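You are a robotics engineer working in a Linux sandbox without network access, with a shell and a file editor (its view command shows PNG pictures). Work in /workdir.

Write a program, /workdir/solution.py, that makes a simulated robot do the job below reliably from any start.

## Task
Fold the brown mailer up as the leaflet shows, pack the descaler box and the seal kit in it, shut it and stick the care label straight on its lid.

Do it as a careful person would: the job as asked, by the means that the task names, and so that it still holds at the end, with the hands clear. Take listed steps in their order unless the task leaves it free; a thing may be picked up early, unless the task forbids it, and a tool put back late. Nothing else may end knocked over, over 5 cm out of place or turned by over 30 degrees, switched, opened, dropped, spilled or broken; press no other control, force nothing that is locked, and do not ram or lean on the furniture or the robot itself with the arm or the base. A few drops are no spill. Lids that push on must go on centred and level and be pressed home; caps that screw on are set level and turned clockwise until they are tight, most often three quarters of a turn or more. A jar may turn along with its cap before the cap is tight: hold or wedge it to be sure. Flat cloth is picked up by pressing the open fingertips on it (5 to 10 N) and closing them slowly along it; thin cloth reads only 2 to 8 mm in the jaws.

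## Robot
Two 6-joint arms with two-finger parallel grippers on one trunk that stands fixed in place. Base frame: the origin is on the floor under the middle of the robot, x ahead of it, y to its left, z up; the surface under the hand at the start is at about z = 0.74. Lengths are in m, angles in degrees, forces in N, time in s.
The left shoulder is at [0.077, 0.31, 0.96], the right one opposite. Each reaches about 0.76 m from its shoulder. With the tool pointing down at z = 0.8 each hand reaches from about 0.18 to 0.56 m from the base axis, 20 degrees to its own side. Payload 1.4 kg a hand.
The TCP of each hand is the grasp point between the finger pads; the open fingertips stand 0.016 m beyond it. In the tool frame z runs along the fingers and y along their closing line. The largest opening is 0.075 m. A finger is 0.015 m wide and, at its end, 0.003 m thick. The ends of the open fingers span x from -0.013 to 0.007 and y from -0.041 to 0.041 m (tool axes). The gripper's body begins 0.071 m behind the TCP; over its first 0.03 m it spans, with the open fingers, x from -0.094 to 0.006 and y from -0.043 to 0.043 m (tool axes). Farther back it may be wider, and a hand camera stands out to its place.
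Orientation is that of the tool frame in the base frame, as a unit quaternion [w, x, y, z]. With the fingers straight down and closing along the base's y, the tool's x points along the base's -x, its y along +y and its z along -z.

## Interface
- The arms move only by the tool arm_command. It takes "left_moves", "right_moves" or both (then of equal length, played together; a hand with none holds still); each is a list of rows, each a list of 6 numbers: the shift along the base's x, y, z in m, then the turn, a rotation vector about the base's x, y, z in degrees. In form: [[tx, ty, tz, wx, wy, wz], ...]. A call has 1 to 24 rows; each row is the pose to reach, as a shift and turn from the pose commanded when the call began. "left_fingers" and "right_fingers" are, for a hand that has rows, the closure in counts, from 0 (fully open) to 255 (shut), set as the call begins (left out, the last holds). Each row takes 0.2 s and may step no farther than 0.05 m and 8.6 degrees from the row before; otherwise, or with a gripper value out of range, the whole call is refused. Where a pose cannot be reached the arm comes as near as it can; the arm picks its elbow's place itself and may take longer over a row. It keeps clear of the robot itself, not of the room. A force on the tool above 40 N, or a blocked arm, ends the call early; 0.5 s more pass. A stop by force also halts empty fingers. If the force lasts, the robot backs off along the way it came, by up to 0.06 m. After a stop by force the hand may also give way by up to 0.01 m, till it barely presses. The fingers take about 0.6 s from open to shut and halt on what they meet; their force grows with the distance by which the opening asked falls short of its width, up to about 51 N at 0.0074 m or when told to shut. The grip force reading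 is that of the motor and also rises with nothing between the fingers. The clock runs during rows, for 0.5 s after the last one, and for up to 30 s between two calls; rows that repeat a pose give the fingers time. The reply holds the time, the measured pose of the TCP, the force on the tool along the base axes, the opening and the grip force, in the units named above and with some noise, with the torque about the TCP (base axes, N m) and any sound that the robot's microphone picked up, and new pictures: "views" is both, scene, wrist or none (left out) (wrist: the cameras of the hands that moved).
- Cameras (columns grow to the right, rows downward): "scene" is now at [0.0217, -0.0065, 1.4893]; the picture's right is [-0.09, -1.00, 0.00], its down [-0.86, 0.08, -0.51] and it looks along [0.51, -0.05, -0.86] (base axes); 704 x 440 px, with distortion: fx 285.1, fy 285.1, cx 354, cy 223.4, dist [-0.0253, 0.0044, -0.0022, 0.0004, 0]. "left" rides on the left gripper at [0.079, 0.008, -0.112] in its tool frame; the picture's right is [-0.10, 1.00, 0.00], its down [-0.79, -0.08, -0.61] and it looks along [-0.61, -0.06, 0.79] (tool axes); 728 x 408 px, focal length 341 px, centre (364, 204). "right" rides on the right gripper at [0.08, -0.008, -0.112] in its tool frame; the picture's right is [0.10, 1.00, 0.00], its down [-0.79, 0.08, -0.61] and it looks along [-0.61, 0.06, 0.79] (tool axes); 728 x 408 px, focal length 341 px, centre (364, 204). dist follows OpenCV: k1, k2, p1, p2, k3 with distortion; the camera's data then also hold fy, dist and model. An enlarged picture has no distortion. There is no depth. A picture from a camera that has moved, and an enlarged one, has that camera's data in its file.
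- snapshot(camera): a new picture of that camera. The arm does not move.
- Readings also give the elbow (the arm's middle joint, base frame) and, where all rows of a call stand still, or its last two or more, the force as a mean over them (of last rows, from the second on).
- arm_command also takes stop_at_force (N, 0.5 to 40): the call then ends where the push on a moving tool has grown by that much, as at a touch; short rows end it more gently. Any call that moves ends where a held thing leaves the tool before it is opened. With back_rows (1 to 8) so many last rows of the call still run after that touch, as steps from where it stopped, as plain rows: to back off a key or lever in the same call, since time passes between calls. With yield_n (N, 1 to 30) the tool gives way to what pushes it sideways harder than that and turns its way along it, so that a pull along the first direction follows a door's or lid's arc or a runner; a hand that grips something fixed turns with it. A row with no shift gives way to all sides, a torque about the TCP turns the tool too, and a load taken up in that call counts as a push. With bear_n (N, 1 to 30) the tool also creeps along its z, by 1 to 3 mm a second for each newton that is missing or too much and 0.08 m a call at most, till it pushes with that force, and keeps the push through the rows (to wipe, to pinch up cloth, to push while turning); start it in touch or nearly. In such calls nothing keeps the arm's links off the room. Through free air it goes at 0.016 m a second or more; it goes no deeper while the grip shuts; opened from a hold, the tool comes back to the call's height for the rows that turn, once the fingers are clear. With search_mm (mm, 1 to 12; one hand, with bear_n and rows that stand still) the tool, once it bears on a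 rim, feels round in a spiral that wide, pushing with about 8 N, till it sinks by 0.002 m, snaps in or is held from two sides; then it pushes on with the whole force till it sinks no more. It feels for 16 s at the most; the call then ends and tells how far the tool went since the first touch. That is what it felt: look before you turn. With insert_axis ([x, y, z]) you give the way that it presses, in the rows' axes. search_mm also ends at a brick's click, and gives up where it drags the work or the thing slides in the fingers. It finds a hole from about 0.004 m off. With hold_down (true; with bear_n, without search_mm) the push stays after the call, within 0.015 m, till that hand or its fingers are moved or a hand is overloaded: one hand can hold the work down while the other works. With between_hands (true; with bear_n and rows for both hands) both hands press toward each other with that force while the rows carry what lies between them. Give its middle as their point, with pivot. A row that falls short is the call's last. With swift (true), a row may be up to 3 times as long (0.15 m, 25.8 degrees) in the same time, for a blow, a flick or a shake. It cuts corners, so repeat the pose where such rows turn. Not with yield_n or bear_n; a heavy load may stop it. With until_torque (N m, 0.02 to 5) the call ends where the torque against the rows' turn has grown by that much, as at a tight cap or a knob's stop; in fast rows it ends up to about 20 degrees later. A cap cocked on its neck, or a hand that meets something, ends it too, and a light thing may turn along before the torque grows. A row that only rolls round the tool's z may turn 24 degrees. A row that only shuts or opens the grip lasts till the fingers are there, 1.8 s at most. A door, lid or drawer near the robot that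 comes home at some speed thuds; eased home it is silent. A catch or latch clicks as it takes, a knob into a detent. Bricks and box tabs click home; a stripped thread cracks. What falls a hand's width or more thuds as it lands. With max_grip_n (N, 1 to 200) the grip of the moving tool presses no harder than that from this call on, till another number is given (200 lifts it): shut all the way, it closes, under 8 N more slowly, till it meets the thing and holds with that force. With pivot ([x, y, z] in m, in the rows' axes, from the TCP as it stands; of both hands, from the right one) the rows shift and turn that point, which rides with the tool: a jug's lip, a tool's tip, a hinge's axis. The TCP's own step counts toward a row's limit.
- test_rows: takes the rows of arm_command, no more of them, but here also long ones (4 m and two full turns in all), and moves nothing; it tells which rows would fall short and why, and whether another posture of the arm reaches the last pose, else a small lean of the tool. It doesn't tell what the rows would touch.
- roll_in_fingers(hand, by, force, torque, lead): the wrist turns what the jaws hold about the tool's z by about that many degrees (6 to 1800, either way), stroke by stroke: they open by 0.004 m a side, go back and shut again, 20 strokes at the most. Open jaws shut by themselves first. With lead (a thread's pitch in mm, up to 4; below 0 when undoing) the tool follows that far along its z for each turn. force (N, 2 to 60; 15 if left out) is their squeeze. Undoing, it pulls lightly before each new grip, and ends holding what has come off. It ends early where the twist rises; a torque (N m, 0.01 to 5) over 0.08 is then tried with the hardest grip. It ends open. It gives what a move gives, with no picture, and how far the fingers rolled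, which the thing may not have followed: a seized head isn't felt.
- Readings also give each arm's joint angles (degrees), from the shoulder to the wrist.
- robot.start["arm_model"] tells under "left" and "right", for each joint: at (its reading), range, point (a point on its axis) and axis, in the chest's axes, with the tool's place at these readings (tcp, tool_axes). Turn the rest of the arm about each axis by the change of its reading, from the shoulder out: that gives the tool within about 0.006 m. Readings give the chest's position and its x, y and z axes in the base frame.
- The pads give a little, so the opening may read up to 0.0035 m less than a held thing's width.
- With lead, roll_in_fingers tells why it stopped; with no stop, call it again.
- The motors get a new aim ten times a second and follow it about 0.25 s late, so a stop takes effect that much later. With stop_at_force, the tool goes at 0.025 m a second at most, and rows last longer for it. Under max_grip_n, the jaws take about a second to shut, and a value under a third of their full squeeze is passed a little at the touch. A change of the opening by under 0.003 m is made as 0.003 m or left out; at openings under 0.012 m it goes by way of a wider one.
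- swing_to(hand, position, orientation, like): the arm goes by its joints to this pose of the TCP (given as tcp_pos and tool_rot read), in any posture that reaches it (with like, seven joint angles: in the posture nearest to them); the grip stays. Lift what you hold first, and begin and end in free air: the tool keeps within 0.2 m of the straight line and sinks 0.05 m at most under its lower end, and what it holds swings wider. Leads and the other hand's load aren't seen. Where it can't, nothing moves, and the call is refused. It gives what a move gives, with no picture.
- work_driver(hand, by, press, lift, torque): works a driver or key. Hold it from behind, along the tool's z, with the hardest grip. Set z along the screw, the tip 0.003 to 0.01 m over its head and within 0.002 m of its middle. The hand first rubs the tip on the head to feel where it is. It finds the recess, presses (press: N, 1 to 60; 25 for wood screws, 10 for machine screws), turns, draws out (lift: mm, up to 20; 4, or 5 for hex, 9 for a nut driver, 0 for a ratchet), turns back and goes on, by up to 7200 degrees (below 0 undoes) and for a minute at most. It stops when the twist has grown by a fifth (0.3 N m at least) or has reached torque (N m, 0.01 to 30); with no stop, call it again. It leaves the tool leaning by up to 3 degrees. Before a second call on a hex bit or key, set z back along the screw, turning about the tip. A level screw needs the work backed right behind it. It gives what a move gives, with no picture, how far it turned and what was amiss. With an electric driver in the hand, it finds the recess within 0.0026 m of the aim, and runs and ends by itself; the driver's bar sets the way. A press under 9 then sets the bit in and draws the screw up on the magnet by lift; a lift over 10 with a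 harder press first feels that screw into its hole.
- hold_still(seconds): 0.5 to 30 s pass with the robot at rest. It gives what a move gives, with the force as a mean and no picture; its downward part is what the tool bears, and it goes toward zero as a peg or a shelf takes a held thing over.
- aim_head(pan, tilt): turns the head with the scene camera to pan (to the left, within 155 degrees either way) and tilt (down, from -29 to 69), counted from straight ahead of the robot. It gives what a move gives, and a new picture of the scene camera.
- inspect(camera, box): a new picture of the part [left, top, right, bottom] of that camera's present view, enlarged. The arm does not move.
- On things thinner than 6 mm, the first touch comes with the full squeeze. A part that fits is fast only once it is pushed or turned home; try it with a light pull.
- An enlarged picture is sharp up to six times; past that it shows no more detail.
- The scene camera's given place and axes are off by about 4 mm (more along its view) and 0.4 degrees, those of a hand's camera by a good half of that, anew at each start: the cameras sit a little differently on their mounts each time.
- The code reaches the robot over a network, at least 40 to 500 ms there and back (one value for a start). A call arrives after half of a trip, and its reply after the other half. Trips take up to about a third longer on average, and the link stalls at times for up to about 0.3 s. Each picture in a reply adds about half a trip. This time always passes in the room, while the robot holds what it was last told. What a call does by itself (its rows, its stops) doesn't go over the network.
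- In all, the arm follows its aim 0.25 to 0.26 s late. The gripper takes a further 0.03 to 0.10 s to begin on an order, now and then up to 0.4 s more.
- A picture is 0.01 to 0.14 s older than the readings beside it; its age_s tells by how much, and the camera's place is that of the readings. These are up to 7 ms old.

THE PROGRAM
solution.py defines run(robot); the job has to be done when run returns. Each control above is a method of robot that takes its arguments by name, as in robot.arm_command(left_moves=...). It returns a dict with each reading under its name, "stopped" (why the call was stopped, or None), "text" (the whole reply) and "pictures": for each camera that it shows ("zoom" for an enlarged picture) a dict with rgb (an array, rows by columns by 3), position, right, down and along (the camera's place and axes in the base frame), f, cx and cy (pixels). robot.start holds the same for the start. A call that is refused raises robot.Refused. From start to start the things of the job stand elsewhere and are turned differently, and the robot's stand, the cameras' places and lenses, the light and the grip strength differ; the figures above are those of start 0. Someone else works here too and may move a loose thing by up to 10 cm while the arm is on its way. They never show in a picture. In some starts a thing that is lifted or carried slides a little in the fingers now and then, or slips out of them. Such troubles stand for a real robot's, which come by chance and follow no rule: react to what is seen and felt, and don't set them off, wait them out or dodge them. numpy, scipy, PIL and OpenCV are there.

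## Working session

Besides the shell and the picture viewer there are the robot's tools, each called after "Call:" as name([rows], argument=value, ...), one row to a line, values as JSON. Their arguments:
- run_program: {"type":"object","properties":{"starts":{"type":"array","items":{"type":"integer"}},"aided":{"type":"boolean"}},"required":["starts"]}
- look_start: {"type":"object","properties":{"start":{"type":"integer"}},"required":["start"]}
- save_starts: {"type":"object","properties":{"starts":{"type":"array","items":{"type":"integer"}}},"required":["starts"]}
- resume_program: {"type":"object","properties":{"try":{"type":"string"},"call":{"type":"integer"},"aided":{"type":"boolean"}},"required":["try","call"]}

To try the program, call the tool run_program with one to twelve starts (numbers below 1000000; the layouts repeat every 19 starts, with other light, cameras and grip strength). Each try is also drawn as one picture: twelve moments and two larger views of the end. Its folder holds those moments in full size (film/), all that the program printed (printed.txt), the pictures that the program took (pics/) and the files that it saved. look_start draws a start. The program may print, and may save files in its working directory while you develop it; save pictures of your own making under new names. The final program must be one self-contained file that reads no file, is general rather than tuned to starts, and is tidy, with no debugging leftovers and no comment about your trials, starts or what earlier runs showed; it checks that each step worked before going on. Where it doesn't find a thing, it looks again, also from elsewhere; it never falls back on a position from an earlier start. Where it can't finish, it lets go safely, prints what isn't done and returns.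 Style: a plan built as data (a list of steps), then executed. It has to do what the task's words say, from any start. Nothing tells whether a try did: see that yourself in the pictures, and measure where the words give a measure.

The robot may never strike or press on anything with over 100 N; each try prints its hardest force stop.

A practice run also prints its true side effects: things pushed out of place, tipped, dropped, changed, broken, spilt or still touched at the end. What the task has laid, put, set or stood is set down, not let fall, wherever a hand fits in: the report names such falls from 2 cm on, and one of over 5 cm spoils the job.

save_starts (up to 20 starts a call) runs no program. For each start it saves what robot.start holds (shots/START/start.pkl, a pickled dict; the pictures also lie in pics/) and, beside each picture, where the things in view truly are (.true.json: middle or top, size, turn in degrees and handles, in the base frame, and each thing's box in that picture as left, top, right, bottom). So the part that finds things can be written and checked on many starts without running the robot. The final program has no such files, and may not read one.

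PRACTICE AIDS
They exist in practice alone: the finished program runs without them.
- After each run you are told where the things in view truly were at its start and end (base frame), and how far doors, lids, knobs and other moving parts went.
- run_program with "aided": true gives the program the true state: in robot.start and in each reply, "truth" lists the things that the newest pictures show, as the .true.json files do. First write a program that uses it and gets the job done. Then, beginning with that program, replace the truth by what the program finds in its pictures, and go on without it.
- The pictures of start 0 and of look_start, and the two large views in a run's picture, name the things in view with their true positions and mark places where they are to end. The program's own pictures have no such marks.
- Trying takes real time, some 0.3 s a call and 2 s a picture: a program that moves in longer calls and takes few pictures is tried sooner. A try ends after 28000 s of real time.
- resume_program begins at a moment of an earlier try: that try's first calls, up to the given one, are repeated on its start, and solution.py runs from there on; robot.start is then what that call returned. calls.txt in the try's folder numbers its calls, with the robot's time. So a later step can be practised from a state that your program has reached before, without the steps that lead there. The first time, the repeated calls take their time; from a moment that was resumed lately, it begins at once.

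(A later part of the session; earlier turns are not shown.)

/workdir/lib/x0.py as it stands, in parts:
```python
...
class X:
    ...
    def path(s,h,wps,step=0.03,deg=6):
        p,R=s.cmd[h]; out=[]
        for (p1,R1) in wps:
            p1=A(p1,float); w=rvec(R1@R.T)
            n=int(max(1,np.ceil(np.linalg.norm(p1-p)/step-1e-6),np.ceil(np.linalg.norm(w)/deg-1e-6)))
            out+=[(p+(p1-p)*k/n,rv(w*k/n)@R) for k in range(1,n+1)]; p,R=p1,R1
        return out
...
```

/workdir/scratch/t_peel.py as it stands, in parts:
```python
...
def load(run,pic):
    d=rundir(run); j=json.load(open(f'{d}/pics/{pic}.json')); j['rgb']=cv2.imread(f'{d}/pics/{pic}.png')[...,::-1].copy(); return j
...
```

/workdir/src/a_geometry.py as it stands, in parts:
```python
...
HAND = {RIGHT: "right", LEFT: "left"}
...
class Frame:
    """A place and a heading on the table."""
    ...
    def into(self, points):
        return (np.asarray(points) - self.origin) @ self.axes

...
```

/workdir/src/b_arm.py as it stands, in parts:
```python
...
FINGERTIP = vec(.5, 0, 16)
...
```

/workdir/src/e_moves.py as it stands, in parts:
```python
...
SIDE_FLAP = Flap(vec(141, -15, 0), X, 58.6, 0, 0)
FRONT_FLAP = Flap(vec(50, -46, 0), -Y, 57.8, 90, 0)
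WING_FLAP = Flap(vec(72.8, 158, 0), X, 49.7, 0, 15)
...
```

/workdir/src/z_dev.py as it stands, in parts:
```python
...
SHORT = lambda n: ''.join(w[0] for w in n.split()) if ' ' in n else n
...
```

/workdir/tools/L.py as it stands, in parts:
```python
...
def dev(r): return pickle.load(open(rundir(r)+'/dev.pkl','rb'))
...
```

```bash
cd /workdir && cat src/c_motion.py
```

```text
# ---------------------------------------------------------------- motion

# A waypoint puts a point of the fingertips (touch, from their middle) at a place and pushes with a force.
# Waypoints are written for the right hand, and mirrored for the left. A plain number is a straight rise.
Way = namedtuple("Way", "at tool force touch", defaults=((0, 0, 0), (0, 0)))
Move = namedtuple("Move", "ways jaws step wait grip", defaults=(None, 25, 0, None))
Rows = namedtuple("Rows", "tcp tool force point")
POINTING_DOWN = np.diag([-1., 1, -1])
OPEN, FULL_PUSH = 75, 8


def aim(yaw=0, tilt=0, lean=0):
    """The tool pointing down, its camera yawed from the front to its own side, its top tilted outward
    and leant toward the lid."""
    return turn(Y, tilt) @ turn(X, -lean) @ turn(Z, 90 + yaw) @ POINTING_DOWN


def move(side, ways, jaws=None, **options):
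    return Move({side: ways}, jaws, **options)


def for_hand(way, side):
    """A waypoint's place, tool, force and point of the tool, for one of the hands."""
    mirror = vec(side, 1, 1)
    return (mirror * way.at, mirror[:, None] * way.tool * (1, side, 1), mirror * way.force,
            FINGERTIP + (way.touch[0], side * way.touch[1], 0))


def interpolate(state, ways, side, step, swivel=6):
    """Rows that lead from a state (TCP, tool, force) through the waypoints."""
    tcp, tool, force = state
    rows = []
    for way in ways:
        if isinstance(way, Way):
            at, to_tool, to_force, point = for_hand(way, side)
        else:
            point = FINGERTIP
            at, to_tool, to_force = (tcp + tool @ point) * (1, 1, 0) + way * Z, tool, np.zeros(3)
        start, swing = tcp + tool @ point, to_rotvec(to_tool @ tool.T)
        spans = (np.linalg.norm(at - start) / step, np.linalg.norm(swing) / swivel, np.linalg.norm(to_force - force) / 2.5)
        count = max(1, int(np.ceil(max(spans) - 1e-6)))
        share = np.arange(1, count + 1)[:, None] / count
        tools = from_rotvec(share * swing) @ tool
        rows.append((start + share * (at - start) - tools @ point, tools, force + share * (to_force - force),
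                     np.tile(point, (count, 1))))
        tcp, tool, force = (values[-1] for values in rows[-1][:3])
    return Rows(*map(np.concatenate, zip(*rows)))


def in_steps(start, poses):
    """The poses, with others put between wherever a step is longer than the robot takes."""
    steps = []
    for tcp, tool in poses:
        shift, swing = tcp - start[0], to_rotvec(tool @ start[1].T)
        count = int(max(np.linalg.norm(shift) / 49, np.linalg.norm(swing) / 8.5)) + 1
        steps += [(start[0] + shift * k / count, from_rotvec(swing * k / count) @ start[1]) for k in range(1, count + 1)]
        start = tcp, tool
    return steps


class Rig:
    """Drives both arms to true poses, allowing for their errors, friction and softness."""

    def __init__(self, robot):
        self.robot, self.reply = robot, robot.start
        self.arms = {side: Arm(side, robot.start) for side in HAND}
        self.commanded = {side: self.reading(side) for side in HAND}
        self.joints = {side: self.read_joints(side) for side in HAND}
        self.drift = {side: np.zeros(6) for side in HAND}
        self.force = {side: np.zeros(3) for side in HAND}
        self.misses = {side: [np.zeros(6)] * 3 for side in HAND}
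        self.clicks = 0

    def call(self, name, **arguments):
        try:
            reply = getattr(self.robot, name)(**arguments)
        except self.robot.Refused as refusal:
            raise Trouble(f"{name} was refused: {refusal}")
        if "left_tcp_pos" in reply:
            self.reply = reply
        self.clicks += len(re.findall(r"heard:.*click", reply.get("text", "")))
        return reply

    def reading(self, side):
        w, x, y, z = self.reply[f"{HAND[side]}_tool_rot"]
        return np.array(self.reply[f"{HAND[side]}_tcp_pos"]) * 1000 - TABLE_TOP, Rotation.from_quat([x, y, z, w]).as_matrix()

    def read_joints(self, side):
        return self.arms[side].inverse(*self.reading(side))

    def opening(self, side):
        return self.reply[f"{HAND[side]}_grip_width"] * 1000

    def state(self, side, frame):
        """Where the hand was last sent, in a frame."""
        tcp, tool = self.arms[side].true_pose(self.joints[side])
        return frame.into(tcp), frame.axes.T @ tool, self.force[side] @ frame.axes

    def hand_view(self, side):
        picture = self.call("snapshot", camera=HAND[side])["pictures"][HAND[side]]
        return View.of(picture)

    def height_over_aim(self, side):
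        """How far the hand has stayed above where it was last sent."""
        arm = self.arms[side]
        return (arm.true_pose(self.read_joints(side))[0] - arm.true_pose(self.joints[side])[0])[2]

    def joints_at(self, side, rows, frame):
        joints = self.arms[side].joints_for(frame.out(rows.tcp), frame.axes @ rows.tool)
        if self.arms[side].margin(joints).min() < 0:
            raise OutOfReach(f"the {HAND[side]} hand cannot reach that far")
        return joints

    def play(self, moves, frame):
        states = {side: self.state(side, frame) for side in HAND}

        def track(side, each):
            rows = interpolate(states[side], each.ways[side], side, each.step)
            states[side] = rows.tcp[-1], rows.tool[-1], rows.force[-1]
            return self.joints_at(side, rows, frame), rows.force @ frame.axes.T, rows.point

        for each, tracks in [(each, {side: track(side, each) for side in each.ways}) for each in moves]:
            options = {} if each.grip is None else {"max_grip_n": each.grip}
            if each.jaws is not None:
                options.update({f"{HAND[side]}_fingers": round(255 * (1 - each.jaws / OPEN)) for side in tracks})
            self.send({side: self.commands(side, *track) for side, track in tracks.items()}, each.wait, options)
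            for side in tracks:
                self.note_miss(side)

    def go_and_play(self, moves, frame):
        for side, ways in moves[0].ways.items():
            self.travel(side, ways[0], frame)
        self.play(moves, frame)

    def commands(self, side, joints, forces, points):
        """Poses to command so that the soft joints come to these angles and push with these forces."""
        arm, leads = self.arms[side], []
        for row in joints:
            self.drift[side] = np.clip(self.drift[side] + (row - self.joints[side]) / .15, -1, 1)
            self.joints[side] = row
            leads.append(self.drift[side] * JOINT_FRICTION)
        aims = joints + leads - self.usual_miss(side)
        pushes = arm.give(joints, forces, points)

        def poses(share):
            return list(zip(*arm.forward(np.clip(aims + share * pushes, arm.low + .3, arm.high - .3))))

        # A hard push aims far beyond the hand, and has to be eased where it would aim into the robot's trunk.
        hardest, share = np.linalg.norm(forces, axis=1).argmax(), 1
        push = np.linalg.norm(forces[hardest])
        while push > FULL_PUSH and share * push > 2 and self.falls_short(side, poses(1.05 * share)[hardest]):
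            share -= 2 / push
        self.force[side] = share * forces[-1]
        return poses(share)

    def rows(self, side, poses):
        tcp0, tool0 = self.commanded[side]
        return {f"{HAND[side]}_moves": [[*map(float, (tcp - tcp0) / 1000), *map(float, to_rotvec(tool @ tool0.T))] for tcp, tool in poses]}

    def falls_short(self, side, pose):
        return "would fall short" in self.call("test_rows", **self.rows(side, [pose]))["text"]

    def usual_miss(self, side):
        return np.mean(self.misses[side][-40:], 0)

    def note_miss(self, side):
        """Learns by how much the joints come to rest beside their aim in free air."""
        tcp, tool, force = self.state(side, AHEAD)
        miss = self.read_joints(side) - self.joints[side]
        if (tcp + tool @ FINGERTIP)[2] > 70 and not force.any() and np.abs(miss).max() < 2.5:
            self.misses[side].append(self.usual_miss(side) + np.clip(miss, -.7, .7))

    def send(self, tracks, wait=0, options=None, patience=3):
        tracks = {side: in_steps(self.commanded[side], poses) for side, poses in tracks.items()}
        count = max(map(len, tracks.values())) + wait
        tracks = {side: poses + poses[-1:] * (count - len(poses)) for side, poses in tracks.items()}
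        done = 0
        while done < count:
            arguments, before = dict(options or {}), dict(self.commanded)
            for side, poses in tracks.items():
                arguments.update(self.rows(side, poses[done:done + 24]))
            try:
                reply = self.call("arm_command", **arguments)
            except Trouble:
                # A refused call may have been broken off on its way.
                self.call("hold_still", seconds=.5)
                self.start_from_readings("")
                raise
            self.commanded.update({side: poses[done:done + 24][-1] for side, poses in tracks.items()})
            stopped = reply["stopped"] or ""
            at_rest = [side for side in HAND if all(np.linalg.norm(tcp - before[side][0]) < 15 for tcp, _ in tracks.get(side, []))]
            if patience and ("held thing" in stopped or any(f"{HAND[side]} hand" in stopped for side in at_rest)):
                # Card that leaves the jaws or jolts a hand at rest stops both where they stand, so both are sent on afresh.
                done += int(re.search(r"row (\d+)", stopped)[1])
                self.commanded = {side: self.reading(side) for side in HAND}
                self.send({side: [tracks[side][done - 1] if side in tracks else before[side]] for side in HAND}, 2, options, patience - 1)
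            elif stopped or re.search(r"short|out of reach|would meet", reply["text"]):
                self.start_from_readings(stopped)
                raise Trouble(stopped or "a hand fell short of its path")
            else:
                done += 24

    def start_from_readings(self, stopped):
        """After a movement has gone wrong, each hand is sent to where it stands."""
        for side, hand in HAND.items():
            stands, self.joints[side] = self.reading(side), self.read_joints(side)
            self.drift[side], self.force[side] = np.zeros(6), np.zeros(3)
            if not stopped:
                self.call("swing_to", hand=hand, position=self.reply[f"{hand}_tcp_pos"], orientation=self.reply[f"{hand}_tool_rot"],
                          like=self.reply[f"{hand}_joint angles"])
            self.commanded[side] = stands

    def travel(self, side, way, frame):
        """Goes by the joints to a far pose, no lower than the lower end."""
        arm = self.arms[side]
        rows = interpolate(self.state(side, frame), [way], side, 1000, 360)
        start, end = self.joints[side], self.joints_at(side, rows, frame)[-1]
        joints = np.linspace(start, end, int(np.abs(end - start).max() / 4) + 3)
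        tcp, tool = arm.forward(joints)
        for lift in (1, .75, .5, .25, 0):
            raised = arm.inverse(tcp + lift * np.outer(np.maximum(tcp[[0, -1], 2].min() - tcp[:, 2], 0), Z), tool)
            if arm.margin(raised).min() >= 0:
                joints = raised
                break
        self.send({side: self.commands(side, joints[1:], np.zeros((len(joints) - 1, 3)), FINGERTIP)})
        self.note_miss(side)
```

```bash
cd /workdir && cat tools/lg.py; cat > scratch/t_pry2.py <<'E'
import sys; sys.path.insert(0,'tools')
from L import *
r,a,b=sys.argv[1],int(sys.argv[2]),int(sys.argv[3]); side=int(sys.argv[4])
D=dev(r)
look=[l for l in D['looks'] if l['call']<=a][-1]; F=Frame(*look['out'][0])
for n,step,name,args,rep,read,aimed in D['log']:
    if a<=n<=b and name=='arm_command':
        t={x['name']:x for x in rep.get('truth') or []}
        def pad(p):
            tcp,tool=p[side]; w=rep[HAND[side]+'_grip_width']*1000
            c=[F.into(tcp+tool@(FINGERTIP+(0,s*w/2,0)))*(side,1,1) for s in (1,-1)]
            c.sort(key=lambda q:-q[0]); return np.r_[c[0],c[1][2]]
        print(n,pad(read),'aim',pad(aimed),'F',(np.array(rep[HAND[side]+'_wrist_force'])@F.axes*(side,1,1)).round(),{k[13:]:v.get('now') for k,v in t.items() if ('inner' in k or 'outer' in k or 'top' in k) and HAND[side] in k})
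E
python3 scratch/t_pry2.py 116.315 141 160 -1; echo; python3 scratch/t_pry2.py 116.315 250 269 -1; echo;  cat src/b_arm.py
```

```text
# lg.py run[.start] from to : per-call log with the true angles that changed
exec(open('/workdir/tools/L.py').read())
D=dev(sys.argv[1]); a,b=int(sys.argv[2]),int(sys.argv[3]); said={}; SHORT=lambda n:''.join(w[0] for w in n.split()) if ' ' in n else n
looks=D['looks']; prev=None
for n,step,name,k,r,meas,goal in D['log']:
    t={x['name']:x for x in r.get('truth') or []}; ta=tang(t); ch={q:v for q,v in ta.items() if abs(v-said.get(q,0))>1.9}; said.update(ch)
    f=[Frame(*l['out'][0]) for l in looks if l['call']<=n]; m=t.get('brown mailer')
    if a<=n<=b and name=='arm_command':
        f=f[-1] if f else AHEAD; o=f'#{n}'
        for s in HAND:
            if prev is None or np.abs(goal[s][0]-prev[s][0]).max()>.01 or f'{HAND[s]}_fingers' in k:
                p=meas[s][0]+meas[s][1]@FINGERTIP; g=goal[s][0]+goal[s][1]@FINGERTIP
                o+=f" {HAND[s][0]}{f.into(p).round().astype(int)}e{((p-g)@f.axes).round().astype(int)}w{r[HAND[s]+'_grip_width']*1000:.0f}"
        o+=' '+' '.join(f'{SHORT(q)}={v:.0f}' for q,v in ch.items())
        if m:
            key=(*m['centre'],m['yaw'],m['tilt'])
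            if key!=said.get('m'): o+=f" @{np.array(m['centre'])*1000-(0,0,741)} {m['yaw']} t{m['tilt']}"; said['m']=key
        print(re.sub(' +',' ',o))
    prev=goal
141 [207.9 -15.4  14.3  18.3] aim [209.6 -15.   15.   18.9] F [0. 1. 1.] {'left inner wall': 0.1, 'left wall top': 0.2, 'left outer wall': 0.0}
142 [202.3 -15.6   1.8   6. ] aim [203.6 -15.   -0.    3.9] F [0. 1. 5.] {'left inner wall': -0.1, 'left wall top': 0.0, 'left outer wall': 0.0}
143 [199.7 -15.7   1.7   6. ] aim [202.5 -15.    0.    3.9] F [-2.  1.  5.] {'left inner wall': 0.0, 'left wall top': -0.0, 'left outer wall': 0.0}
144 [177.9 -16.1  24.6  32.6] aim [193.7 -15.   25.7  29.6] F [-0.  1. -0.] {'left wall top': -0.0, 'left inner wall': 0.0, 'left outer wall': 0.0}
145 [201.4 -15.3   2.    6.1] aim [202.6 -15.   -0.    3.9] F [ 1. -1.  4.] {'left inner wall': -0.0, 'left wall top': -0.1, 'left outer wall': 0.0}
146 [168.5 -16.5  38.6  46.5] aim [182.4 -15.   41.4  45.4] F [-0.  1. -2.] {'left wall top': -0.0, 'left outer wall': 0.0, 'left inner wall': 0.0}
147 [208.4 -15.3   8.1  12. ] aim [209.  -15.    8.2  12.1] F [-1.  0.  1.] {'left inner wall': 0.0, 'left wall top': -0.0, 'left outer wall': 0.0}
148 [210.  -14.4  79.1  83. ] aim [209. -15.  78.  82.] F [-1.  0. -1.] {'left inner wall': 0.0, 'left wall top': -0.0, 'left outer wall': 0.0}
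149 [224.7 -20.6 101.7 129.7] aim [224.8 -20.  100.9 129. ] F [-1. -1.  0.] {'left inner wall': 0.0, 'left wall top': -0.0}
151 [208.9 -15.5  14.9  19.1] aim [209.7 -15.1  15.   18.9] F [ 0. -0.  1.] {'left inner wall': 0.0, 'left wall top': -0.0, 'left outer wall': 0.0}
152 [203.6 -15.2   1.7   5.8] aim [203.7 -15.1  -0.    3.9] F [ 1. -1.  5.] {'left inner wall': 0.0, 'left wall top': -0.0, 'left outer wall': 0.0}
153 [200.7 -15.3   2.    6.3] aim [202.6 -15.1  -0.    3.9] F [-1. -3.  5.] {'left inner wall': 0.0, 'left wall top': -0.0, 'left outer wall': 0.0}
154 [177.2 -15.6  24.3  32.7] aim [193.8 -15.1  25.7  29.6] F [ 1. -0. -0.] {'left wall top': -0.0, 'left inner wall': 0.0, 'left outer wall': 0.0}
155 [201.6 -17.    1.8   5.9] aim [202.7 -15.1  -0.    3.9] F [0. 1. 5.] {'left inner wall': -0.0, 'left wall top': -0.1, 'left outer wall': 0.0}
156 [168.5 -16.4  39.   46.9] aim [182.5 -15.1  41.4  45.4] F [ 0.  1. -0.] {'left wall top': -0.0, 'left outer wall': 0.0, 'left inner wall': 0.0}
157 [208.5 -15.8   7.7  12.1] aim [209.1 -15.1   8.2  12.1] F [-1. -0.  1.] {'left inner wall': 0.0, 'left wall top': -0.0, 'left outer wall': 0.0}
158 [207.8 -16.6  79.   82.9] aim [209.1 -15.1  78.   82. ] F [ 1. -2. -0.] {'left inner wall': 0.0, 'left wall top': -0.0, 'left outer wall': 0.0}
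159 [224.2 -20.9 101.3 129.3] aim [224.9 -20.1 100.9 129. ] F [-1. -3. -0.] {'left inner wall': 0.0, 'left wall top': -0.0}

250 [208.2 -16.   14.5  18.5] aim [209.6 -15.   15.   18.9] F [ 1. -5.  1.] {'left inner wall': 0.1, 'left wall top': 0.1, 'left outer wall': 0.0}
251 [202.8 -15.3   1.9   6.1] aim [203.6 -15.   -0.    3.9] F [1. 2. 5.] {'left inner wall': -0.1, 'left wall top': 0.0, 'left outer wall': 0.0}
252 [200.3 -13.5   1.9   6.3] aim [202.6 -15.   -0.    3.9] F [-0.  1.  5.] {'left inner wall': -0.0, 'left wall top': 0.0, 'left outer wall': 0.0}
253 [176.1 -15.5  24.   33. ] aim [193.7 -15.   25.7  29.6] F [ 0. -1. -1.] {'left wall top': 0.0, 'left outer wall': 0.0, 'left inner wall': -0.0}
254 [201.4 -15.2   1.8   6. ] aim [202.6 -15.   -0.    3.9] F [-0. -0.  5.] {'left inner wall': -0.0, 'left wall top': 0.0, 'left outer wall': 0.0}
255 [167.5 -16.1  39.1  47.3] aim [182.4 -15.   41.4  45.4] F [-0. -0. -1.] {'left wall top': 0.0, 'left outer wall': 0.0, 'left inner wall': -0.0}
256 [208.2 -14.9   8.   12.4] aim [209.  -15.    8.2  12.1] F [-1.  0.  0.] {'left inner wall': -0.0, 'left wall top': 0.0, 'left outer wall': 0.0}
257 [207.9 -15.2  79.6  83.7] aim [209. -15.  78.  82.] F [ 1. -0. -3.] {'left inner wall': -0.0, 'left wall top': 0.0, 'left outer wall': 0.0}
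258 [225.5 -19.1 103.1 131. ] aim [224.8 -20.  100.9 129. ] F [-2. -3. -0.] {'left inner wall': -0.0, 'left wall top': 0.0}
260 [209.6 -13.8  14.7  18.8] aim [209.7 -15.   15.   18.9] F [0. 1. 2.] {'left inner wall': -0.0, 'left wall top': 0.0, 'left outer wall': 0.0}
261 [203.8 -16.3   0.1   4.1] aim [203.7 -15.   -0.    3.9] F [ 1. -0.  5.] {'left inner wall': -0.0, 'left wall top': 0.0, 'left outer wall': 0.0}
262 [203.2 -17.3  -0.1   3.7] aim [202.7 -15.   -0.    3.9] F [-2. -1.  6.] {'left inner wall': -0.0, 'left wall top': 0.0, 'left outer wall': 0.4}
263 [193.8 -18.   26.3  30. ] aim [193.8 -15.   25.7  29.6] F [ 3.  0. -0.] {'left inner wall': 12.9, 'left wall top': 13.1, 'left outer wall': 0.4}
264 [204.1 -15.3   0.3   3.4] aim [202.7 -15.   -0.    3.9] F [-0. -0.  5.] {'left inner wall': 1.1, 'left wall top': 1.1, 'left outer wall': 0.4}
265 [181.2 -15.4  42.4  46.1] aim [182.5 -15.   41.4  45.4] F [2. 0. 1.] {'left inner wall': 34.8, 'left wall top': 14.9, 'left outer wall': -0.1}
266 [212.  -13.8   8.8  11.8] aim [209.1 -15.    8.2  12.1] F [-0. -1.  1.] {'left inner wall': 14.7, 'left wall top': 2.9, 'left outer wall': -0.0}
267 [212.  -14.1  80.1  83. ] aim [209.1 -15.   78.   82. ] F [-0.  1. -2.] {'left inner wall': 14.7, 'left wall top': 2.9, 'left outer wall': 0.0}
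268 [224.6 -20.6 101.9 130.1] aim [224.9 -20.  100.9 129. ] F [-1. -2. -0.] {'left inner wall': 14.7, 'left wall top': 2.9}

# ---------------------------------------------------------------- the arms

SHOULDER_OFFSET, UPPER_ARM, FOREARM, WRIST = 20, 264, vec(245, 0, 60), 74
ELBOW_STRAIGHT = -np.degrees(np.arctan2(FOREARM[0], FOREARM[2]))
TOOL_AT_ZERO = np.column_stack([-Z, Y, X])
WRIST_TO_TCP = vec(43.9, 0, 166.4)
FINGERTIP = vec(.5, 0, 16)
BLADE = vec(*[(x, way * half, -back) for x, back, half in ((6.5, 0, 1.7), (-5.5, 0, 1.7), (7, 8, 3.1), (-12.8, 8, 3.1))
              for way in (1, -1)])
PRESSED_CARD = 1
LINK_MASSES = vec(1.47, .98, .47, .4, .6)
JOINT_STIFFNESS = vec(80, 80, 80, 20, 10, 10) * 1000
JOINT_FRICTION = vec(.14, .4, .24, .33, .22, .18)
# An arm's errors: joint offsets, the shoulder's shift and turn, the camera's, and four joints' sag.
USUAL_ERRORS = np.r_[np.zeros(18), .05, .08, .35, .3]
ERROR_SPREAD = vec(.7, .7, .7, 2, 2, 2.5, 8, 8, 5, .6, .6, .6, 2, 2, 2, .22, .22, .22, .06, .08, .35, .3)
# Balls that roughly fill a hand: their middles in the tool's frame, and their radii.
HAND_BALLS = vec((-4, 0, 2, 15), (-20, 0, -30, 30), *((x, y, -82, 36) for x in (-18, -70) for y in (-22, 22)),
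                 (-44, 0, -125, 42), (-44, 0, -166, 45), (20, 0, -135, 14), (48, 0, -128, 14), (80, 0, -118, 22))
Sighting = namedtuple("Sighting", "joints mount_place mount_axes place axes weight")


class Arm:
    """Kinematics of one arm, as its motors read it and as its hand camera shows it to be."""

    def __init__(self, side, start):
        model = start["arm_model"][HAND[side]]
        chest = np.array(start["chest position"]) * 1000 - TABLE_TOP
        self.base = chest + np.array(model["point"][0]) * (1000, 1000, 0)
        ranges = np.delete(np.array(model["range"]), 2, 0) - vec(0, 0, 90, 0, 90, 0)[:, None]
        self.low, self.high = np.sort(ranges * vec(side, 1, 1, 1, side, side)[:, None]).T
        self.low[2] = max(self.low[2], ELBOW_STRAIGHT + 5)
        self.errors = USUAL_ERRORS
        self.sightings = self.touches = ()

    def chain(self, joints):
        """Points on the six joint axes with the TCP after them, the axes, and the tool's orientation."""
        yaw, shoulder, elbow, pitch, swing, roll = np.moveaxis(joints, -1, 0)
        plane = turn(Z, yaw)
        wrist = plane @ turn(Y, shoulder + elbow + pitch)
        tool = wrist @ turn(Z, -swing) @ turn(X, roll) @ TOOL_AT_ZERO
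        links = [np.broadcast_to(self.base, tool.shape[:-1]), plane @ X * SHOULDER_OFFSET,
                 plane @ turn(Y, shoulder) @ Z * UPPER_ARM, plane @ turn(Y, shoulder + elbow) @ FOREARM,
                 wrist @ X * WRIST, np.zeros(tool.shape[:-1]), tool @ WRIST_TO_TCP]
        axes = [plane @ Z, plane @ Y, plane @ Y, plane @ Y, -wrist @ Z, tool @ Z]
        return np.cumsum(links, 0), np.array(axes), tool

    def forward(self, joints):
        points, _, tool = self.chain(joints)
        return points[-1], tool

    def inverse(self, tcp, tool):
        """Joint angles for poses of the TCP; nan where they are out of reach."""
        wrist = tcp - tool @ WRIST_TO_TCP - self.base
        yaw = heading(wrist)
        rest = turn(Z, -yaw) @ tool @ TOOL_AT_ZERO.T
        swing = np.arcsin(np.clip(-rest[..., 1, 0], -1, 1))
        slope = np.arctan2(-rest[..., 2, 0], rest[..., 0, 0])
        roll = np.arctan2(-rest[..., 1, 2], rest[..., 1, 1])
        out = np.hypot(wrist[..., 0], wrist[..., 1]) - SHOULDER_OFFSET - WRIST * np.cos(slope)
        up = wrist[..., 2] + WRIST * np.sin(slope)
        forearm = np.linalg.norm(FOREARM)
        cosine = (out ** 2 + up ** 2 - UPPER_ARM ** 2 - forearm ** 2) / (2 * UPPER_ARM * forearm)
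        bend = np.arccos(np.where(np.abs(cosine) < 1, cosine, np.nan))
        shoulder = np.arctan2(out, up) - np.arctan2(forearm * np.sin(bend), UPPER_ARM + forearm * cosine)
        elbow = bend + np.radians(ELBOW_STRAIGHT)
        return np.stack([yaw, *np.degrees([shoulder, elbow, wrap(slope - shoulder - elbow, 2 * np.pi), swing, roll])], -1)

    def margin(self, joints):
        """Roughly how far the hand can go on before a joint is at its limit or the arm is stretched out."""
        to_limit = 3 * np.minimum(joints - self.low, self.high - joints).min(-1)
        to_stretch = (UPPER_ARM + np.linalg.norm(FOREARM)) / 8 * np.radians(joints[..., 2] - ELBOW_STRAIGHT) ** 2
        return np.nan_to_num(np.minimum(to_limit, to_stretch), nan=-270)

    def give(self, joints, force, point):
        """How far the soft joints give when they push with this force at this point of the tool."""
        points, axes, tool = self.chain(joints)
        lever = points[-1] + apply(tool, point) - points[:6]
        return np.degrees(np.moveaxis((np.cross(lever, force) * axes).sum(-1), 0, -1) / JOINT_STIFFNESS)

    def slack(self, joints, errors):
        """How far each joint truly stands from its reading."""
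        points, axes, tool = self.chain(joints)
        middles = [*(points[1:4] + points[2:5]) / 2, points[5], points[5] + tool @ Z * 85]
        slack = errors[:6] + 0 * joints
        for joint in (1, 2, 3, 4):
            moment = sum(np.cross(middle - points[joint], -.00981 * mass * Z)
                         for middle, mass in zip(middles[joint - 1:], LINK_MASSES[joint - 1:]))
            slack[..., joint] += errors[17 + joint] * (moment * axes[joint]).sum(-1)
        return slack

    def true_pose(self, joints, errors=None):
        errors = self.errors if errors is None else errors
        tcp, tool = self.forward(joints + self.slack(joints, errors))
        askew = from_rotvec(errors[9:12])
        return self.base + errors[6:9] + (tcp - self.base) @ askew.T, askew @ tool

    def joints_for(self, tcp, tool):
        """The joint readings at which the TCP truly is at these poses."""
        askew = from_rotvec(self.errors[9:12])
        joints = self.inverse(self.base + (tcp - self.base - self.errors[6:9]) @ askew, askew.T @ tool)
        return joints - self.slack(joints - self.errors[:6], self.errors)

    def balls(self, joints):
        """Middles and radii of balls that roughly fill the forearm and the hand."""
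        tcp, tool = self.true_pose(joints)
        points, axes, _ = self.chain(joints)
        links = [*np.linspace(*points[2:4], 7), points[4], points[4] - 50 * axes[4]]
        return [(at, 50) for at in links] + [(tcp + tool @ ball[:3], ball[3]) for ball in HAND_BALLS]

    def camera_pose(self, joints, mount_place, mount_axes, errors):
        tcp, tool = self.true_pose(joints, errors)
        return tcp + apply(tool, mount_place + errors[12:15]), tool @ from_rotvec(errors[15:18]) @ mount_axes

    def mount(self, view, joints):
        tcp, tool = self.forward(joints)
        return (view.place - tcp) @ tool, tool.T @ view.axes

    def true_view(self, view, joints):
        place, axes = self.camera_pose(joints, *self.mount(view, joints), self.errors)
        return view._replace(place=place, axes=axes)

    def sight(self, view, joints, faces):
        """Measures the camera's true pose by its picture of the flat blank, and learns from it."""
        believed = self.true_view(view, joints)
        fit = fit_rim(lit_warmth(view), .06, lambda change: (believed.moved(change), faces), np.zeros(6),
                      vec(20, 20, 20, 4, 4, 4), (40, 25, 12, 6, 4, 3) if len(self.sightings) < 3 else (15, 8, 4, 3))
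        if fit.matches < 130:
            return False
        measured = believed.moved(fit.values)
        # The arm also stands a little off in ways that no model catches, about its TCP.
        about_tcp = np.eye(6)
        about_tcp[:3, 3:] = -np.cross(np.eye(3), np.radians(self.true_pose(joints)[0] - measured.place)).T
        doubt = np.linalg.inv(fit.information) + about_tcp * vec(.5, .5, .4, .12, .12, .12) ** 2 @ about_tcp.T
        self.sightings += (Sighting(joints, *self.mount(view, joints), measured.place, measured.axes,
                                    np.linalg.inv(np.linalg.cholesky(doubt))),)
        self.learn()
        return True

    def touch(self, joints):
        """Learns from the closed fingers resting on the flat blank."""
        self.touches += (joints,)
        self.learn()

    def learn(self):
        """Fits the arm's errors to the camera poses that were measured and to the touches."""
        seen = Sighting(*map(np.array, zip(*self.sightings)))

        def misfit(errors):
            place, axes = self.camera_pose(seen.joints, seen.mount_place, seen.mount_axes, errors)
            off = np.hstack([place - seen.place, to_rotvec(axes @ seen.axes.transpose(0, 2, 1))])
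            heights = vec(*((tcp + (FINGERTIP + BLADE) @ tool.T)[:, 2].min() for tcp, tool in
                            (self.true_pose(joints, errors) for joints in self.touches)))
            return np.r_[(errors - USUAL_ERRORS) / ERROR_SPREAD, apply(seen.weight, off).ravel(), (heights - PRESSED_CARD) / .4]

        self.errors = least_squares(misfit, self.errors, loss="soft_l1", f_scale=2, max_nfev=15).x
```

```bash
cd /workdir && cat > scratch/t_pry3.py <<'E'
import sys; sys.path.insert(0,'tools')
from L import *
import glob
FL={'pry up the left side flap':(SIDE_FLAP,-1,'left inner wall'),'pry up the right side flap':(SIDE_FLAP,1,'right inner wall'),'pry up the front wall':(FRONT_FLAP,1,'front wall'),'pry up the right lid wing':(WING_FLAP,1,'right lid wing')}
for d in sorted(glob.glob('runs/*_start*')):
    n=int(d[5:8])
    if n not in (94,96,97,116): continue
    try: D=pickle.load(open(d+'/dev.pkl','rb'))
    except: continue
    log=D['log']
    for i,(c,step,name,args,rep,read,aimed) in enumerate(log):
        if step in FL and name=='arm_command':
            fl,side,pn=FL[step]
            if args.get(HAND[side]+'_fingers')==0:
                look=[l for l in D['looks'] if l['call']<=c][-1]; F=Frame(*look['out'][0])
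                seq=[l for l in log[i:i+14] if l[2]=='arm_command'][:7]
                def pad(p,rep):
                    tcp,tool=p[side]; w=75
                    cs=[F.into(tcp+tool@(FINGERTIP+(0,s*w/2,0)))*(side,1,1)-fl.hinge for s in (1,-1)]
                    q=max(cs,key=lambda q:q@fl.outward); return q@fl.outward,q[2]
                ang=lambda rep:([x.get('now') for x in rep.get('truth') or [] if x['name']=='brown mailer '+pn]+[None])[0]
                o=''
                for k in (1,2,3,4,5):
                    a,b=pad(seq[k][5],seq[k][4]),pad(seq[k][6],seq[k][4])
                    o+=f' | {a[0]-b[0]:5.1f} {a[1]-b[1]:4.1f}'+(f' a{ang(seq[k][4]) or 0:3.0f}' if k in (3,5) else '')
                print(n,d.split('start')[1].rjust(3),SHORT(pn) if 0 else ''.join(w[0] for w in pn.split()).rjust(3),o,'->',ang(seq[6][4]))
E
python3 scratch/t_pry3.py > scratch/pry3.txt; awk '{ if ($NF+0 < 6.5) print }' scratch/pry3.txt; echo; awk '{ if ($NF+0 >= 6.5) print }' scratch/pry3.txt | shuf -n 25 --random-source=scratch/pry3.txt
```

```text
94  10 liw  |   0.1  1.2 |   1.4  1.3 |  -2.0  1.2 a 12 |   1.5  1.2 |  -0.8  0.7 a 19 -> 3.2
94  11 riw  |  -0.2  2.3 |   2.6  2.3 |   1.1  0.7 a 10 |   1.4  2.5 | -15.2  1.3 a  1 -> 0.6
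94  11 riw  |   0.8  2.3 |   2.9  2.3 |   0.4  2.4 a 11 |   1.8  2.5 |   3.6  1.1 a 17 -> 1.7
94  11 riw  |   0.9  2.1 |   1.2  2.3 |  -1.7  1.5 a 14 |   2.4  2.2 |  -4.1  2.5 a 18 -> 6.0
94  12 riw  |   1.2  0.5 |  -0.3  0.5 |  -1.1 -0.1 a 10 |   0.7  0.6 | -11.7 -1.1 a -0 -> -0.5
94  12 riw  |   1.0  0.4 |  -0.3  0.5 |  -1.6 -0.7 a 11 |   1.5  0.6 |  -3.8 -0.1 a 20 -> 6.4
94   3 liw  |  -0.2  0.9 |   0.4  0.8 |  -0.8  0.9 a 11 |   2.5  1.0 |   0.4 -0.2 a 22 -> 5.9
96 195 riw  |   0.3  0.8 |  -0.7  0.5 |  -1.2 -0.3 a 10 |   1.2  0.5 |  -1.5  0.6 a 19 -> 6.3
96 196 riw  |  -0.0  0.6 |   0.3  0.5 |  -2.6  0.8 a 14 |   1.8  0.3 |   0.1 -0.6 a 19 -> 6.2
96 198  fw  |  -0.7 -0.6 |  -3.5  1.6 | -23.6  1.7 a  0 |  -1.3 -0.4 | -17.2  0.4 a  0 -> 0.0
96 208 riw  |  -0.1  0.8 |  -1.3  0.8 |  -0.8 -0.1 a 12 |  -0.0  1.1 |   0.8 -0.9 a 24 -> 6.1
97 209 liw  |  -0.0  0.7 |   2.7  0.9 | -18.6 -0.2 a  1 |  -0.8  2.7 | -16.0 -1.8 a  0 -> 0.0
97 209 liw  |  -0.6  2.2 |  -5.7  2.5 | -18.1  0.0 a  0 |   0.5  0.9 | -13.0 -0.6 a  1 -> 0.6
97 209 liw  |  -0.3  2.3 |  -3.8  2.5 | -18.2 -1.5 a  1 |   0.7  0.5 | -11.5 -0.2 a  2 -> 2.4
97 209 liw  |   0.6  0.1 |   0.5  0.4 |   0.5  0.5 a  3 |  -0.5  0.2 |  -0.4 -0.1 a  0 -> 2.6
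97 209  fw  |  -0.2 -0.2 |  -0.6  0.1 | -17.4  3.1 a  0 |  -0.7  0.3 | -15.8  0.8 a  0 -> 0.4
97 210 riw  |  -0.2  0.8 |  -0.4  0.5 |  -1.0  1.0 a 12 |   1.0  0.7 | -11.9  1.1 a -0 -> -0.3
97 212 riw  |  -0.8  0.7 |  -0.8  0.3 |  -0.8  0.0 a 12 |   1.1  0.5 |  -1.9  1.2 a 18 -> 3.4
97 216 riw  |  -0.6 -0.3 |  -0.3 -0.3 |  -1.5  1.1 a 12 |   0.7 -0.3 |  -0.6 -0.2 a 21 -> 4.2
97 220 riw  |  -0.6  1.1 |   0.7  1.0 |  -1.1  1.1 a 10 |   1.2  1.3 |   1.8  0.6 a 15 -> 2.4
97 220 riw  |  -0.0  1.2 |   1.3  1.3 |  -4.5  0.7 a 14 |   2.2  1.1 |  -2.7 -0.3 a 17 -> 4.3
97 222 liw  |  -0.2  0.6 |   1.5  0.9 |   0.6  0.6 a 13 |   2.6  0.5 |   1.1  0.0 a 24 -> 5.7
116 304 liw  |  -0.3  2.9 |  -5.2  2.4 | -18.8  1.4 a  0 |  -0.1  1.1 | -12.3 -1.0 a  1 -> 1.0
116 304  fw  |  -0.1 -0.2 |  -1.9  0.2 | -17.5  2.9 a  0 |  -0.7  0.1 | -16.8  0.0 a  0 -> 0.3
116 304  fw  |   0.1  0.3 |  -1.9 -0.1 | -18.2  2.0 a  0 |  -0.8  0.2 | -15.8  0.9 a  1 -> 1.3
116 307 riw  |  -0.5  0.6 |   1.1  0.4 |  -1.6  0.9 a 11 |   0.2  0.4 | -10.7 -0.2 a  1 -> 0.7
116 307 riw  |   1.5  0.1 |   0.2  0.2 |  -3.4  1.1 a 14 |   1.1  0.1 |  -2.4  1.0 a 19 -> 5.9
116 315 liw  |  -1.3  1.8 |  -2.7  1.7 | -15.8 -1.0 a  0 |  -1.2  2.0 | -13.9 -2.8 a  0 -> 0.0
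116 315 liw  |  -0.1  1.7 |  -1.9  2.0 | -16.6 -1.4 a  0 |  -1.1  1.9 | -14.0 -2.5 a  0 -> 0.0
116 315 liw  |  -1.6  1.5 |  -2.8  2.0 | -16.6 -2.1 a  0 |  -1.8  1.9 | -14.7 -2.4 a  0 -> 0.0
116 315 liw  |  -0.2  0.5 |  -0.4  0.4 |  -0.1  0.6 a  0 |   1.1  0.6 |   1.1  0.5 a  0 -> 0.0
116 315 liw  |  -1.5  1.6 |  -3.5  1.7 | -15.5 -1.4 a  0 |  -1.9  1.9 | -13.8 -2.4 a  0 -> -0.0
116 315 liw  |  -0.9  1.9 |  -3.1  2.0 | -16.1 -0.7 a  0 |  -1.4  1.8 | -15.7 -2.4 a  0 -> 0.0
116 315 liw  |  -0.4  1.7 |  -3.5  2.0 | -16.2 -0.9 a  0 |  -0.4  2.1 | -15.1 -1.3 a  0 -> 0.0
116 315 liw  |  -1.5  0.6 |  -1.2  0.9 |  -1.1  1.1 a  0 |   2.6  2.3 |   2.0  1.8 a  0 -> 0.0
116 315 liw  |  -0.8  1.9 |  -2.3  1.9 | -17.6 -1.7 a  0 |  -1.2  1.8 | -14.9 -2.4 a  0 -> -0.0
116 315 riw  |   1.1  1.9 |   0.9  2.2 |  -0.8  1.5 a 11 |   1.8  2.2 | -14.7  1.3 a -0 -> -0.3
116 315 riw  |   0.2  2.1 |   0.2  2.0 |  -1.0  2.2 a 10 |   1.5  2.2 |   1.7  0.7 a 18 -> 4.1
116 315 rlw  |   0.5  3.4 |  -2.4  4.1 |   0.2 -2.6 a 15 |  -2.7  5.1 | -17.8  0.1 a  0 -> -0.0
116 315 rlw  |   0.1  3.8 |   0.7  3.6 |   0.4 -3.0 a 16 |  -2.8  5.4 | -17.6  0.7 a  0 -> -0.0
116 318 liw  |  -0.1  1.9 | -10.4  2.3 | -19.7 -0.8 a  0 |  -0.7  2.0 | -16.2 -0.9 a  0 -> 0.1
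116 318 liw  |  -0.4  1.9 |  -2.6  2.7 | -19.6 -0.6 a  0 |  -0.2  2.0 | -16.4 -0.4 a  0 -> 0.1
116 318  fw  |   1.0  0.3 |  -0.7  0.3 | -16.0  3.1 a  1 |   0.0  0.2 | -14.7  1.1 a  5 -> 5.2

94  12 rlw  |  -0.6  2.3 |  -1.2  2.7 |  -2.2 -3.5 a 15 |  -1.5  2.6 |  -2.5  0.7 a 42 -> 18.0
116 318 riw  |  -0.4  0.8 |   0.2  1.0 |  -0.5  0.2 a 12 |   2.6  0.9 |   0.2 -0.6 a 26 -> 9.8
96 199 rlw  |  -0.5  3.1 |   0.3  2.9 |  -1.0 -2.7 a 17 |  -0.4  3.2 |  -1.6 -2.4 a 42 -> 18.6
96 204 riw  |  -0.9  0.6 |   0.8  0.7 |   0.9 -0.2 a 12 |   2.4  0.8 |  -0.4  0.0 a 26 -> 9.7
97 210 riw  |   0.2  0.6 |   0.8  0.5 |  -0.8  1.5 a 13 |   1.1  0.6 |  -2.4  0.6 a 25 -> 9.6
96 208 rlw  |  -0.8  2.9 |  -1.1  2.5 |  -1.6 -1.8 a 19 |   0.5  2.6 |  -2.3 -0.5 a 44 -> 19.4
116 318 liw  |  -0.5  0.2 |   2.6  0.4 |   1.5  0.7 a 13 |   2.3  0.5 |   0.3  0.4 a 31 -> 12.8
116 322  fw  |  -0.1 -0.0 |  -0.2 -0.2 |  -1.3 -1.8 a 24 |  -0.0  0.0 |  -1.6 -1.8 a 45 -> 14.7
97 209 rlw  |  -2.2  2.3 |  -0.6  2.6 |  -0.8 -4.1 a 18 |   0.1  2.2 |  -2.0 -0.6 a 43 -> 18.9
96 204 rlw  |   1.7  2.5 |  -1.5  2.1 |  -1.1 -4.6 a 16 |   0.0  2.4 |   0.1 -2.4 a 38 -> 16.6
94   3 riw  |   1.3  0.6 |  -0.6  0.6 |  -2.5  0.6 a 14 |   1.3  0.8 |  -1.8 -0.1 a 22 -> 8.0
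94   4 rlw  |   0.4  2.2 |  -0.0  2.3 |  -1.7 -1.6 a 21 |   1.7  2.4 |  -1.6 -2.0 a 43 -> 19.4
94  10 rlw  |  -1.6  2.4 |   0.1  2.2 |  -2.2 -0.9 a 22 |  -0.1  2.0 |  -7.7 -0.0 a 52 -> 24.2
94  11  fw  |   1.4  1.4 |  -1.2  1.6 |  -0.9 -4.3 a 19 |  -0.8  1.8 |  -2.5 -1.8 a 44 -> 19.5
96 198 rlw  |  -1.1  2.2 |  -1.4  2.1 |  -1.2 -3.7 a 16 |  -0.3  2.4 |  -4.0 -0.0 a 46 -> 20.0
96 195  fw  |  -0.0 -0.3 |  -1.1 -0.1 |  -2.9 -1.6 a 25 |   0.6 -0.2 |  -4.5 -2.5 a 47 -> 20.4
96 198  fw  |  -0.8 -0.4 |  -0.6 -0.2 | -16.7  3.0 a  2 |  -1.3 -0.6 |  -2.0 -1.2 a 44 -> 13.9
96 192 rlw  |   1.6  1.9 |  -1.5  2.5 |  -1.7 -4.6 a 15 |  -0.5  2.2 |  -1.8 -1.7 a 41 -> 17.9
116 313 rlw  |   0.0  3.4 |  -1.9  3.0 |  -0.6 -4.2 a 14 |  -1.9  2.8 |   0.1 -1.5 a 39 -> 12.3
96 199 riw  |   1.5  1.8 |   1.2  1.5 |   0.2 -0.1 a 12 |   2.0  2.1 |   0.3  0.6 a 30 -> 11.8
96 195 rlw  |  -0.9  2.2 |   0.1  2.1 |  -1.0 -6.1 a 15 |  -0.4  1.8 |  -0.5 -2.7 a 39 -> 14.4
96 196 liw  |   0.5  1.0 |  -0.2  0.6 |  -0.2 -1.2 a 11 |   0.7  0.7 |  -1.2  0.1 a 30 -> 8.3
96 198 liw  |  -0.3  0.8 |   3.4  0.3 |  -0.4  0.5 a 13 |   1.0  0.3 |   0.9  0.9 a 31 -> 12.6
96 208 liw  |   0.1  0.6 |   2.6  0.5 |   1.7 -0.5 a 13 |   1.9  0.6 |   1.5 -0.5 a 29 -> 11.9
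94   4 liw  |   1.4  0.5 |   1.9  0.5 |  -0.8  1.6 a 14 |   3.3  0.7 |  -1.4  1.6 a 28 -> 10.8
```

```bash
cd /workdir && for d in runs/09[4-8]_start* runs/116_start*; do awk -v d=$d '/^MOVED/{f=1;next} /^=|^$/{f=0} f{print substr(d,6), $0}' $d/printed.txt; done | grep -v "clear the board" | cut -c1-150 | head -70; ls runs/116_start304; cat runs/116_start304/*.txt | tail -5 | cut -c1-600
```

```text
094_start2   #427 brown mailer [15. 37.  0.] near 98 in stick the label on the lid
094_start2   #427 descaler box [26. 40.  0.] near 65 in stick the label on the lid
094_start2   #427 seal kit [ 6. 38.  0.] near 71 in stick the label on the lid
094_start2   #449 brown mailer [-16.  17.   0.] near 96 in stick the label on the lid
094_start2   #449 descaler box [-22.  14.   0.] near 67 in stick the label on the lid
094_start2   #449 seal kit [-12.  17.   0.] near 71 in stick the label on the lid
094_start3   #180 brown mailer [-6.  9.  0.] near 133 in pry up the front wall
116_start305   #202 brown mailer [ 6. -6.  0.] near 133 in make room for folding the walls
116_start305   #418 brown mailer [34.  0.  0.] near 96 in stick the label on the lid
116_start305   #418 descaler box [44.  1.  0.] near 66 in stick the label on the lid
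116_start305   #418 seal kit [25.  0.  0.] near 68 in stick the label on the lid
116_start305   #472 brown mailer [-43.  29.   0.] near 96 in press the label on
116_start305   #472 descaler box [-50.  28.   0.] near 68 in press the label on
116_start305   #472 seal kit [-36.  29.   0.] near 69 in press the label on
116_start305   #472 care label [-48.  28.   0.] near 75 in press the label on
116_start306   #424 brown mailer [18. 32.  0.] near 99 in stick the label on the lid
116_start306   #424 descaler box [28. 33.  0.] near 67 in stick the label on the lid
116_start306   #424 seal kit [ 9. 32.  0.] near 71 in stick the label on the lid
116_start306   #438 label feeder [-42.   8.  14.] near 96 in stick the label on the lid
116_start306   #448 care label [ 5. -9.  2.] near 43 in stick the label on the lid
116_start306   #449 care label [-25.  -8.  -1.] near 44 in stick the label on the lid
116_start306   #452 label feeder [-10. 102. -14.] near 123 in stick the label on the lid
116_start306   #479 care label [151. 306. -79.] near 40 in stick the label on the lid
116_start306   #481 care label [ -5.  23. -62.] near 42 in stick the label on the lid
116_start306   #483 brown mailer [-22.  26.   0.] near 98 in stick the label on the lid
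116_start306   #483 seal kit [-15.  27.   0.] near 70 in stick the label on the lid
116_start306   #483 care label [-44.  23.   2.] near 42 in stick the label on the lid
116_start306   #484 care label [ -4. -31.  65.] near 42 in stick the label on the lid
116_start306   #486 care label [ -3. -68.   3.] near 42 in stick the label on the lid
116_start306   #490 care label [ -95. -256.   70.] near 41 in stick the label on the lid
116_start306   #514 care label [ 93. 256. -76.] near 42 in stick the label on the lid
116_start306   #516 care label [ -92. -255.   74.] near 42 in stick the label on the lid
calls.txt
dev.pkl
end_582.pkl
film
film.png
pics
printed.txt
s00_5.pkl
s01_10.pkl
s02_40.pkl
s03_59.pkl
s04_114.pkl
s05_163.pkl
s06_165.pkl
s07_189.pkl
s08_206.pkl
s09_246.pkl
s10_256.pkl
s11_273.pkl
s12_285.pkl
s13_294.pkl
s14_308.pkl
s15_322.pkl
s16_332.pkl
s17_339.pkl
s18_355.pkl
s19_362.pkl
s20_367.pkl
s21_391.pkl
s22_415.pkl
s23_415.pkl
s24_434.pkl
s25_450.pkl
s26_452.pkl
s27_464.pkl
s28_470.pkl
s29_494.pkl
s30_505.pkl
s31_515.pkl
s32_531.pkl
s33_570.pkl
s34_580.pkl
s35_582.pkl
solution.py
  #539 descaler box [16.  1.  0.] near 67 in stick the label on the lid
  #539 seal kit [9. 0. 0.] near 68 in stick the label on the lid

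========================================================================================================================================================================================================================================================================================================================================================================================================================================================================================================================================================================================================================
 DONE calls 582 real 1137 sim 1399.6 clicks 2 retries [] box [382. -48. -80.] seal [-26.  -4.  11.] y90 t0 desc [31. -3. 11.] y90 t0 care [18.  4. 58.] y-1 t3 llw=97 lwt=96 liw=83 rlw=97
```

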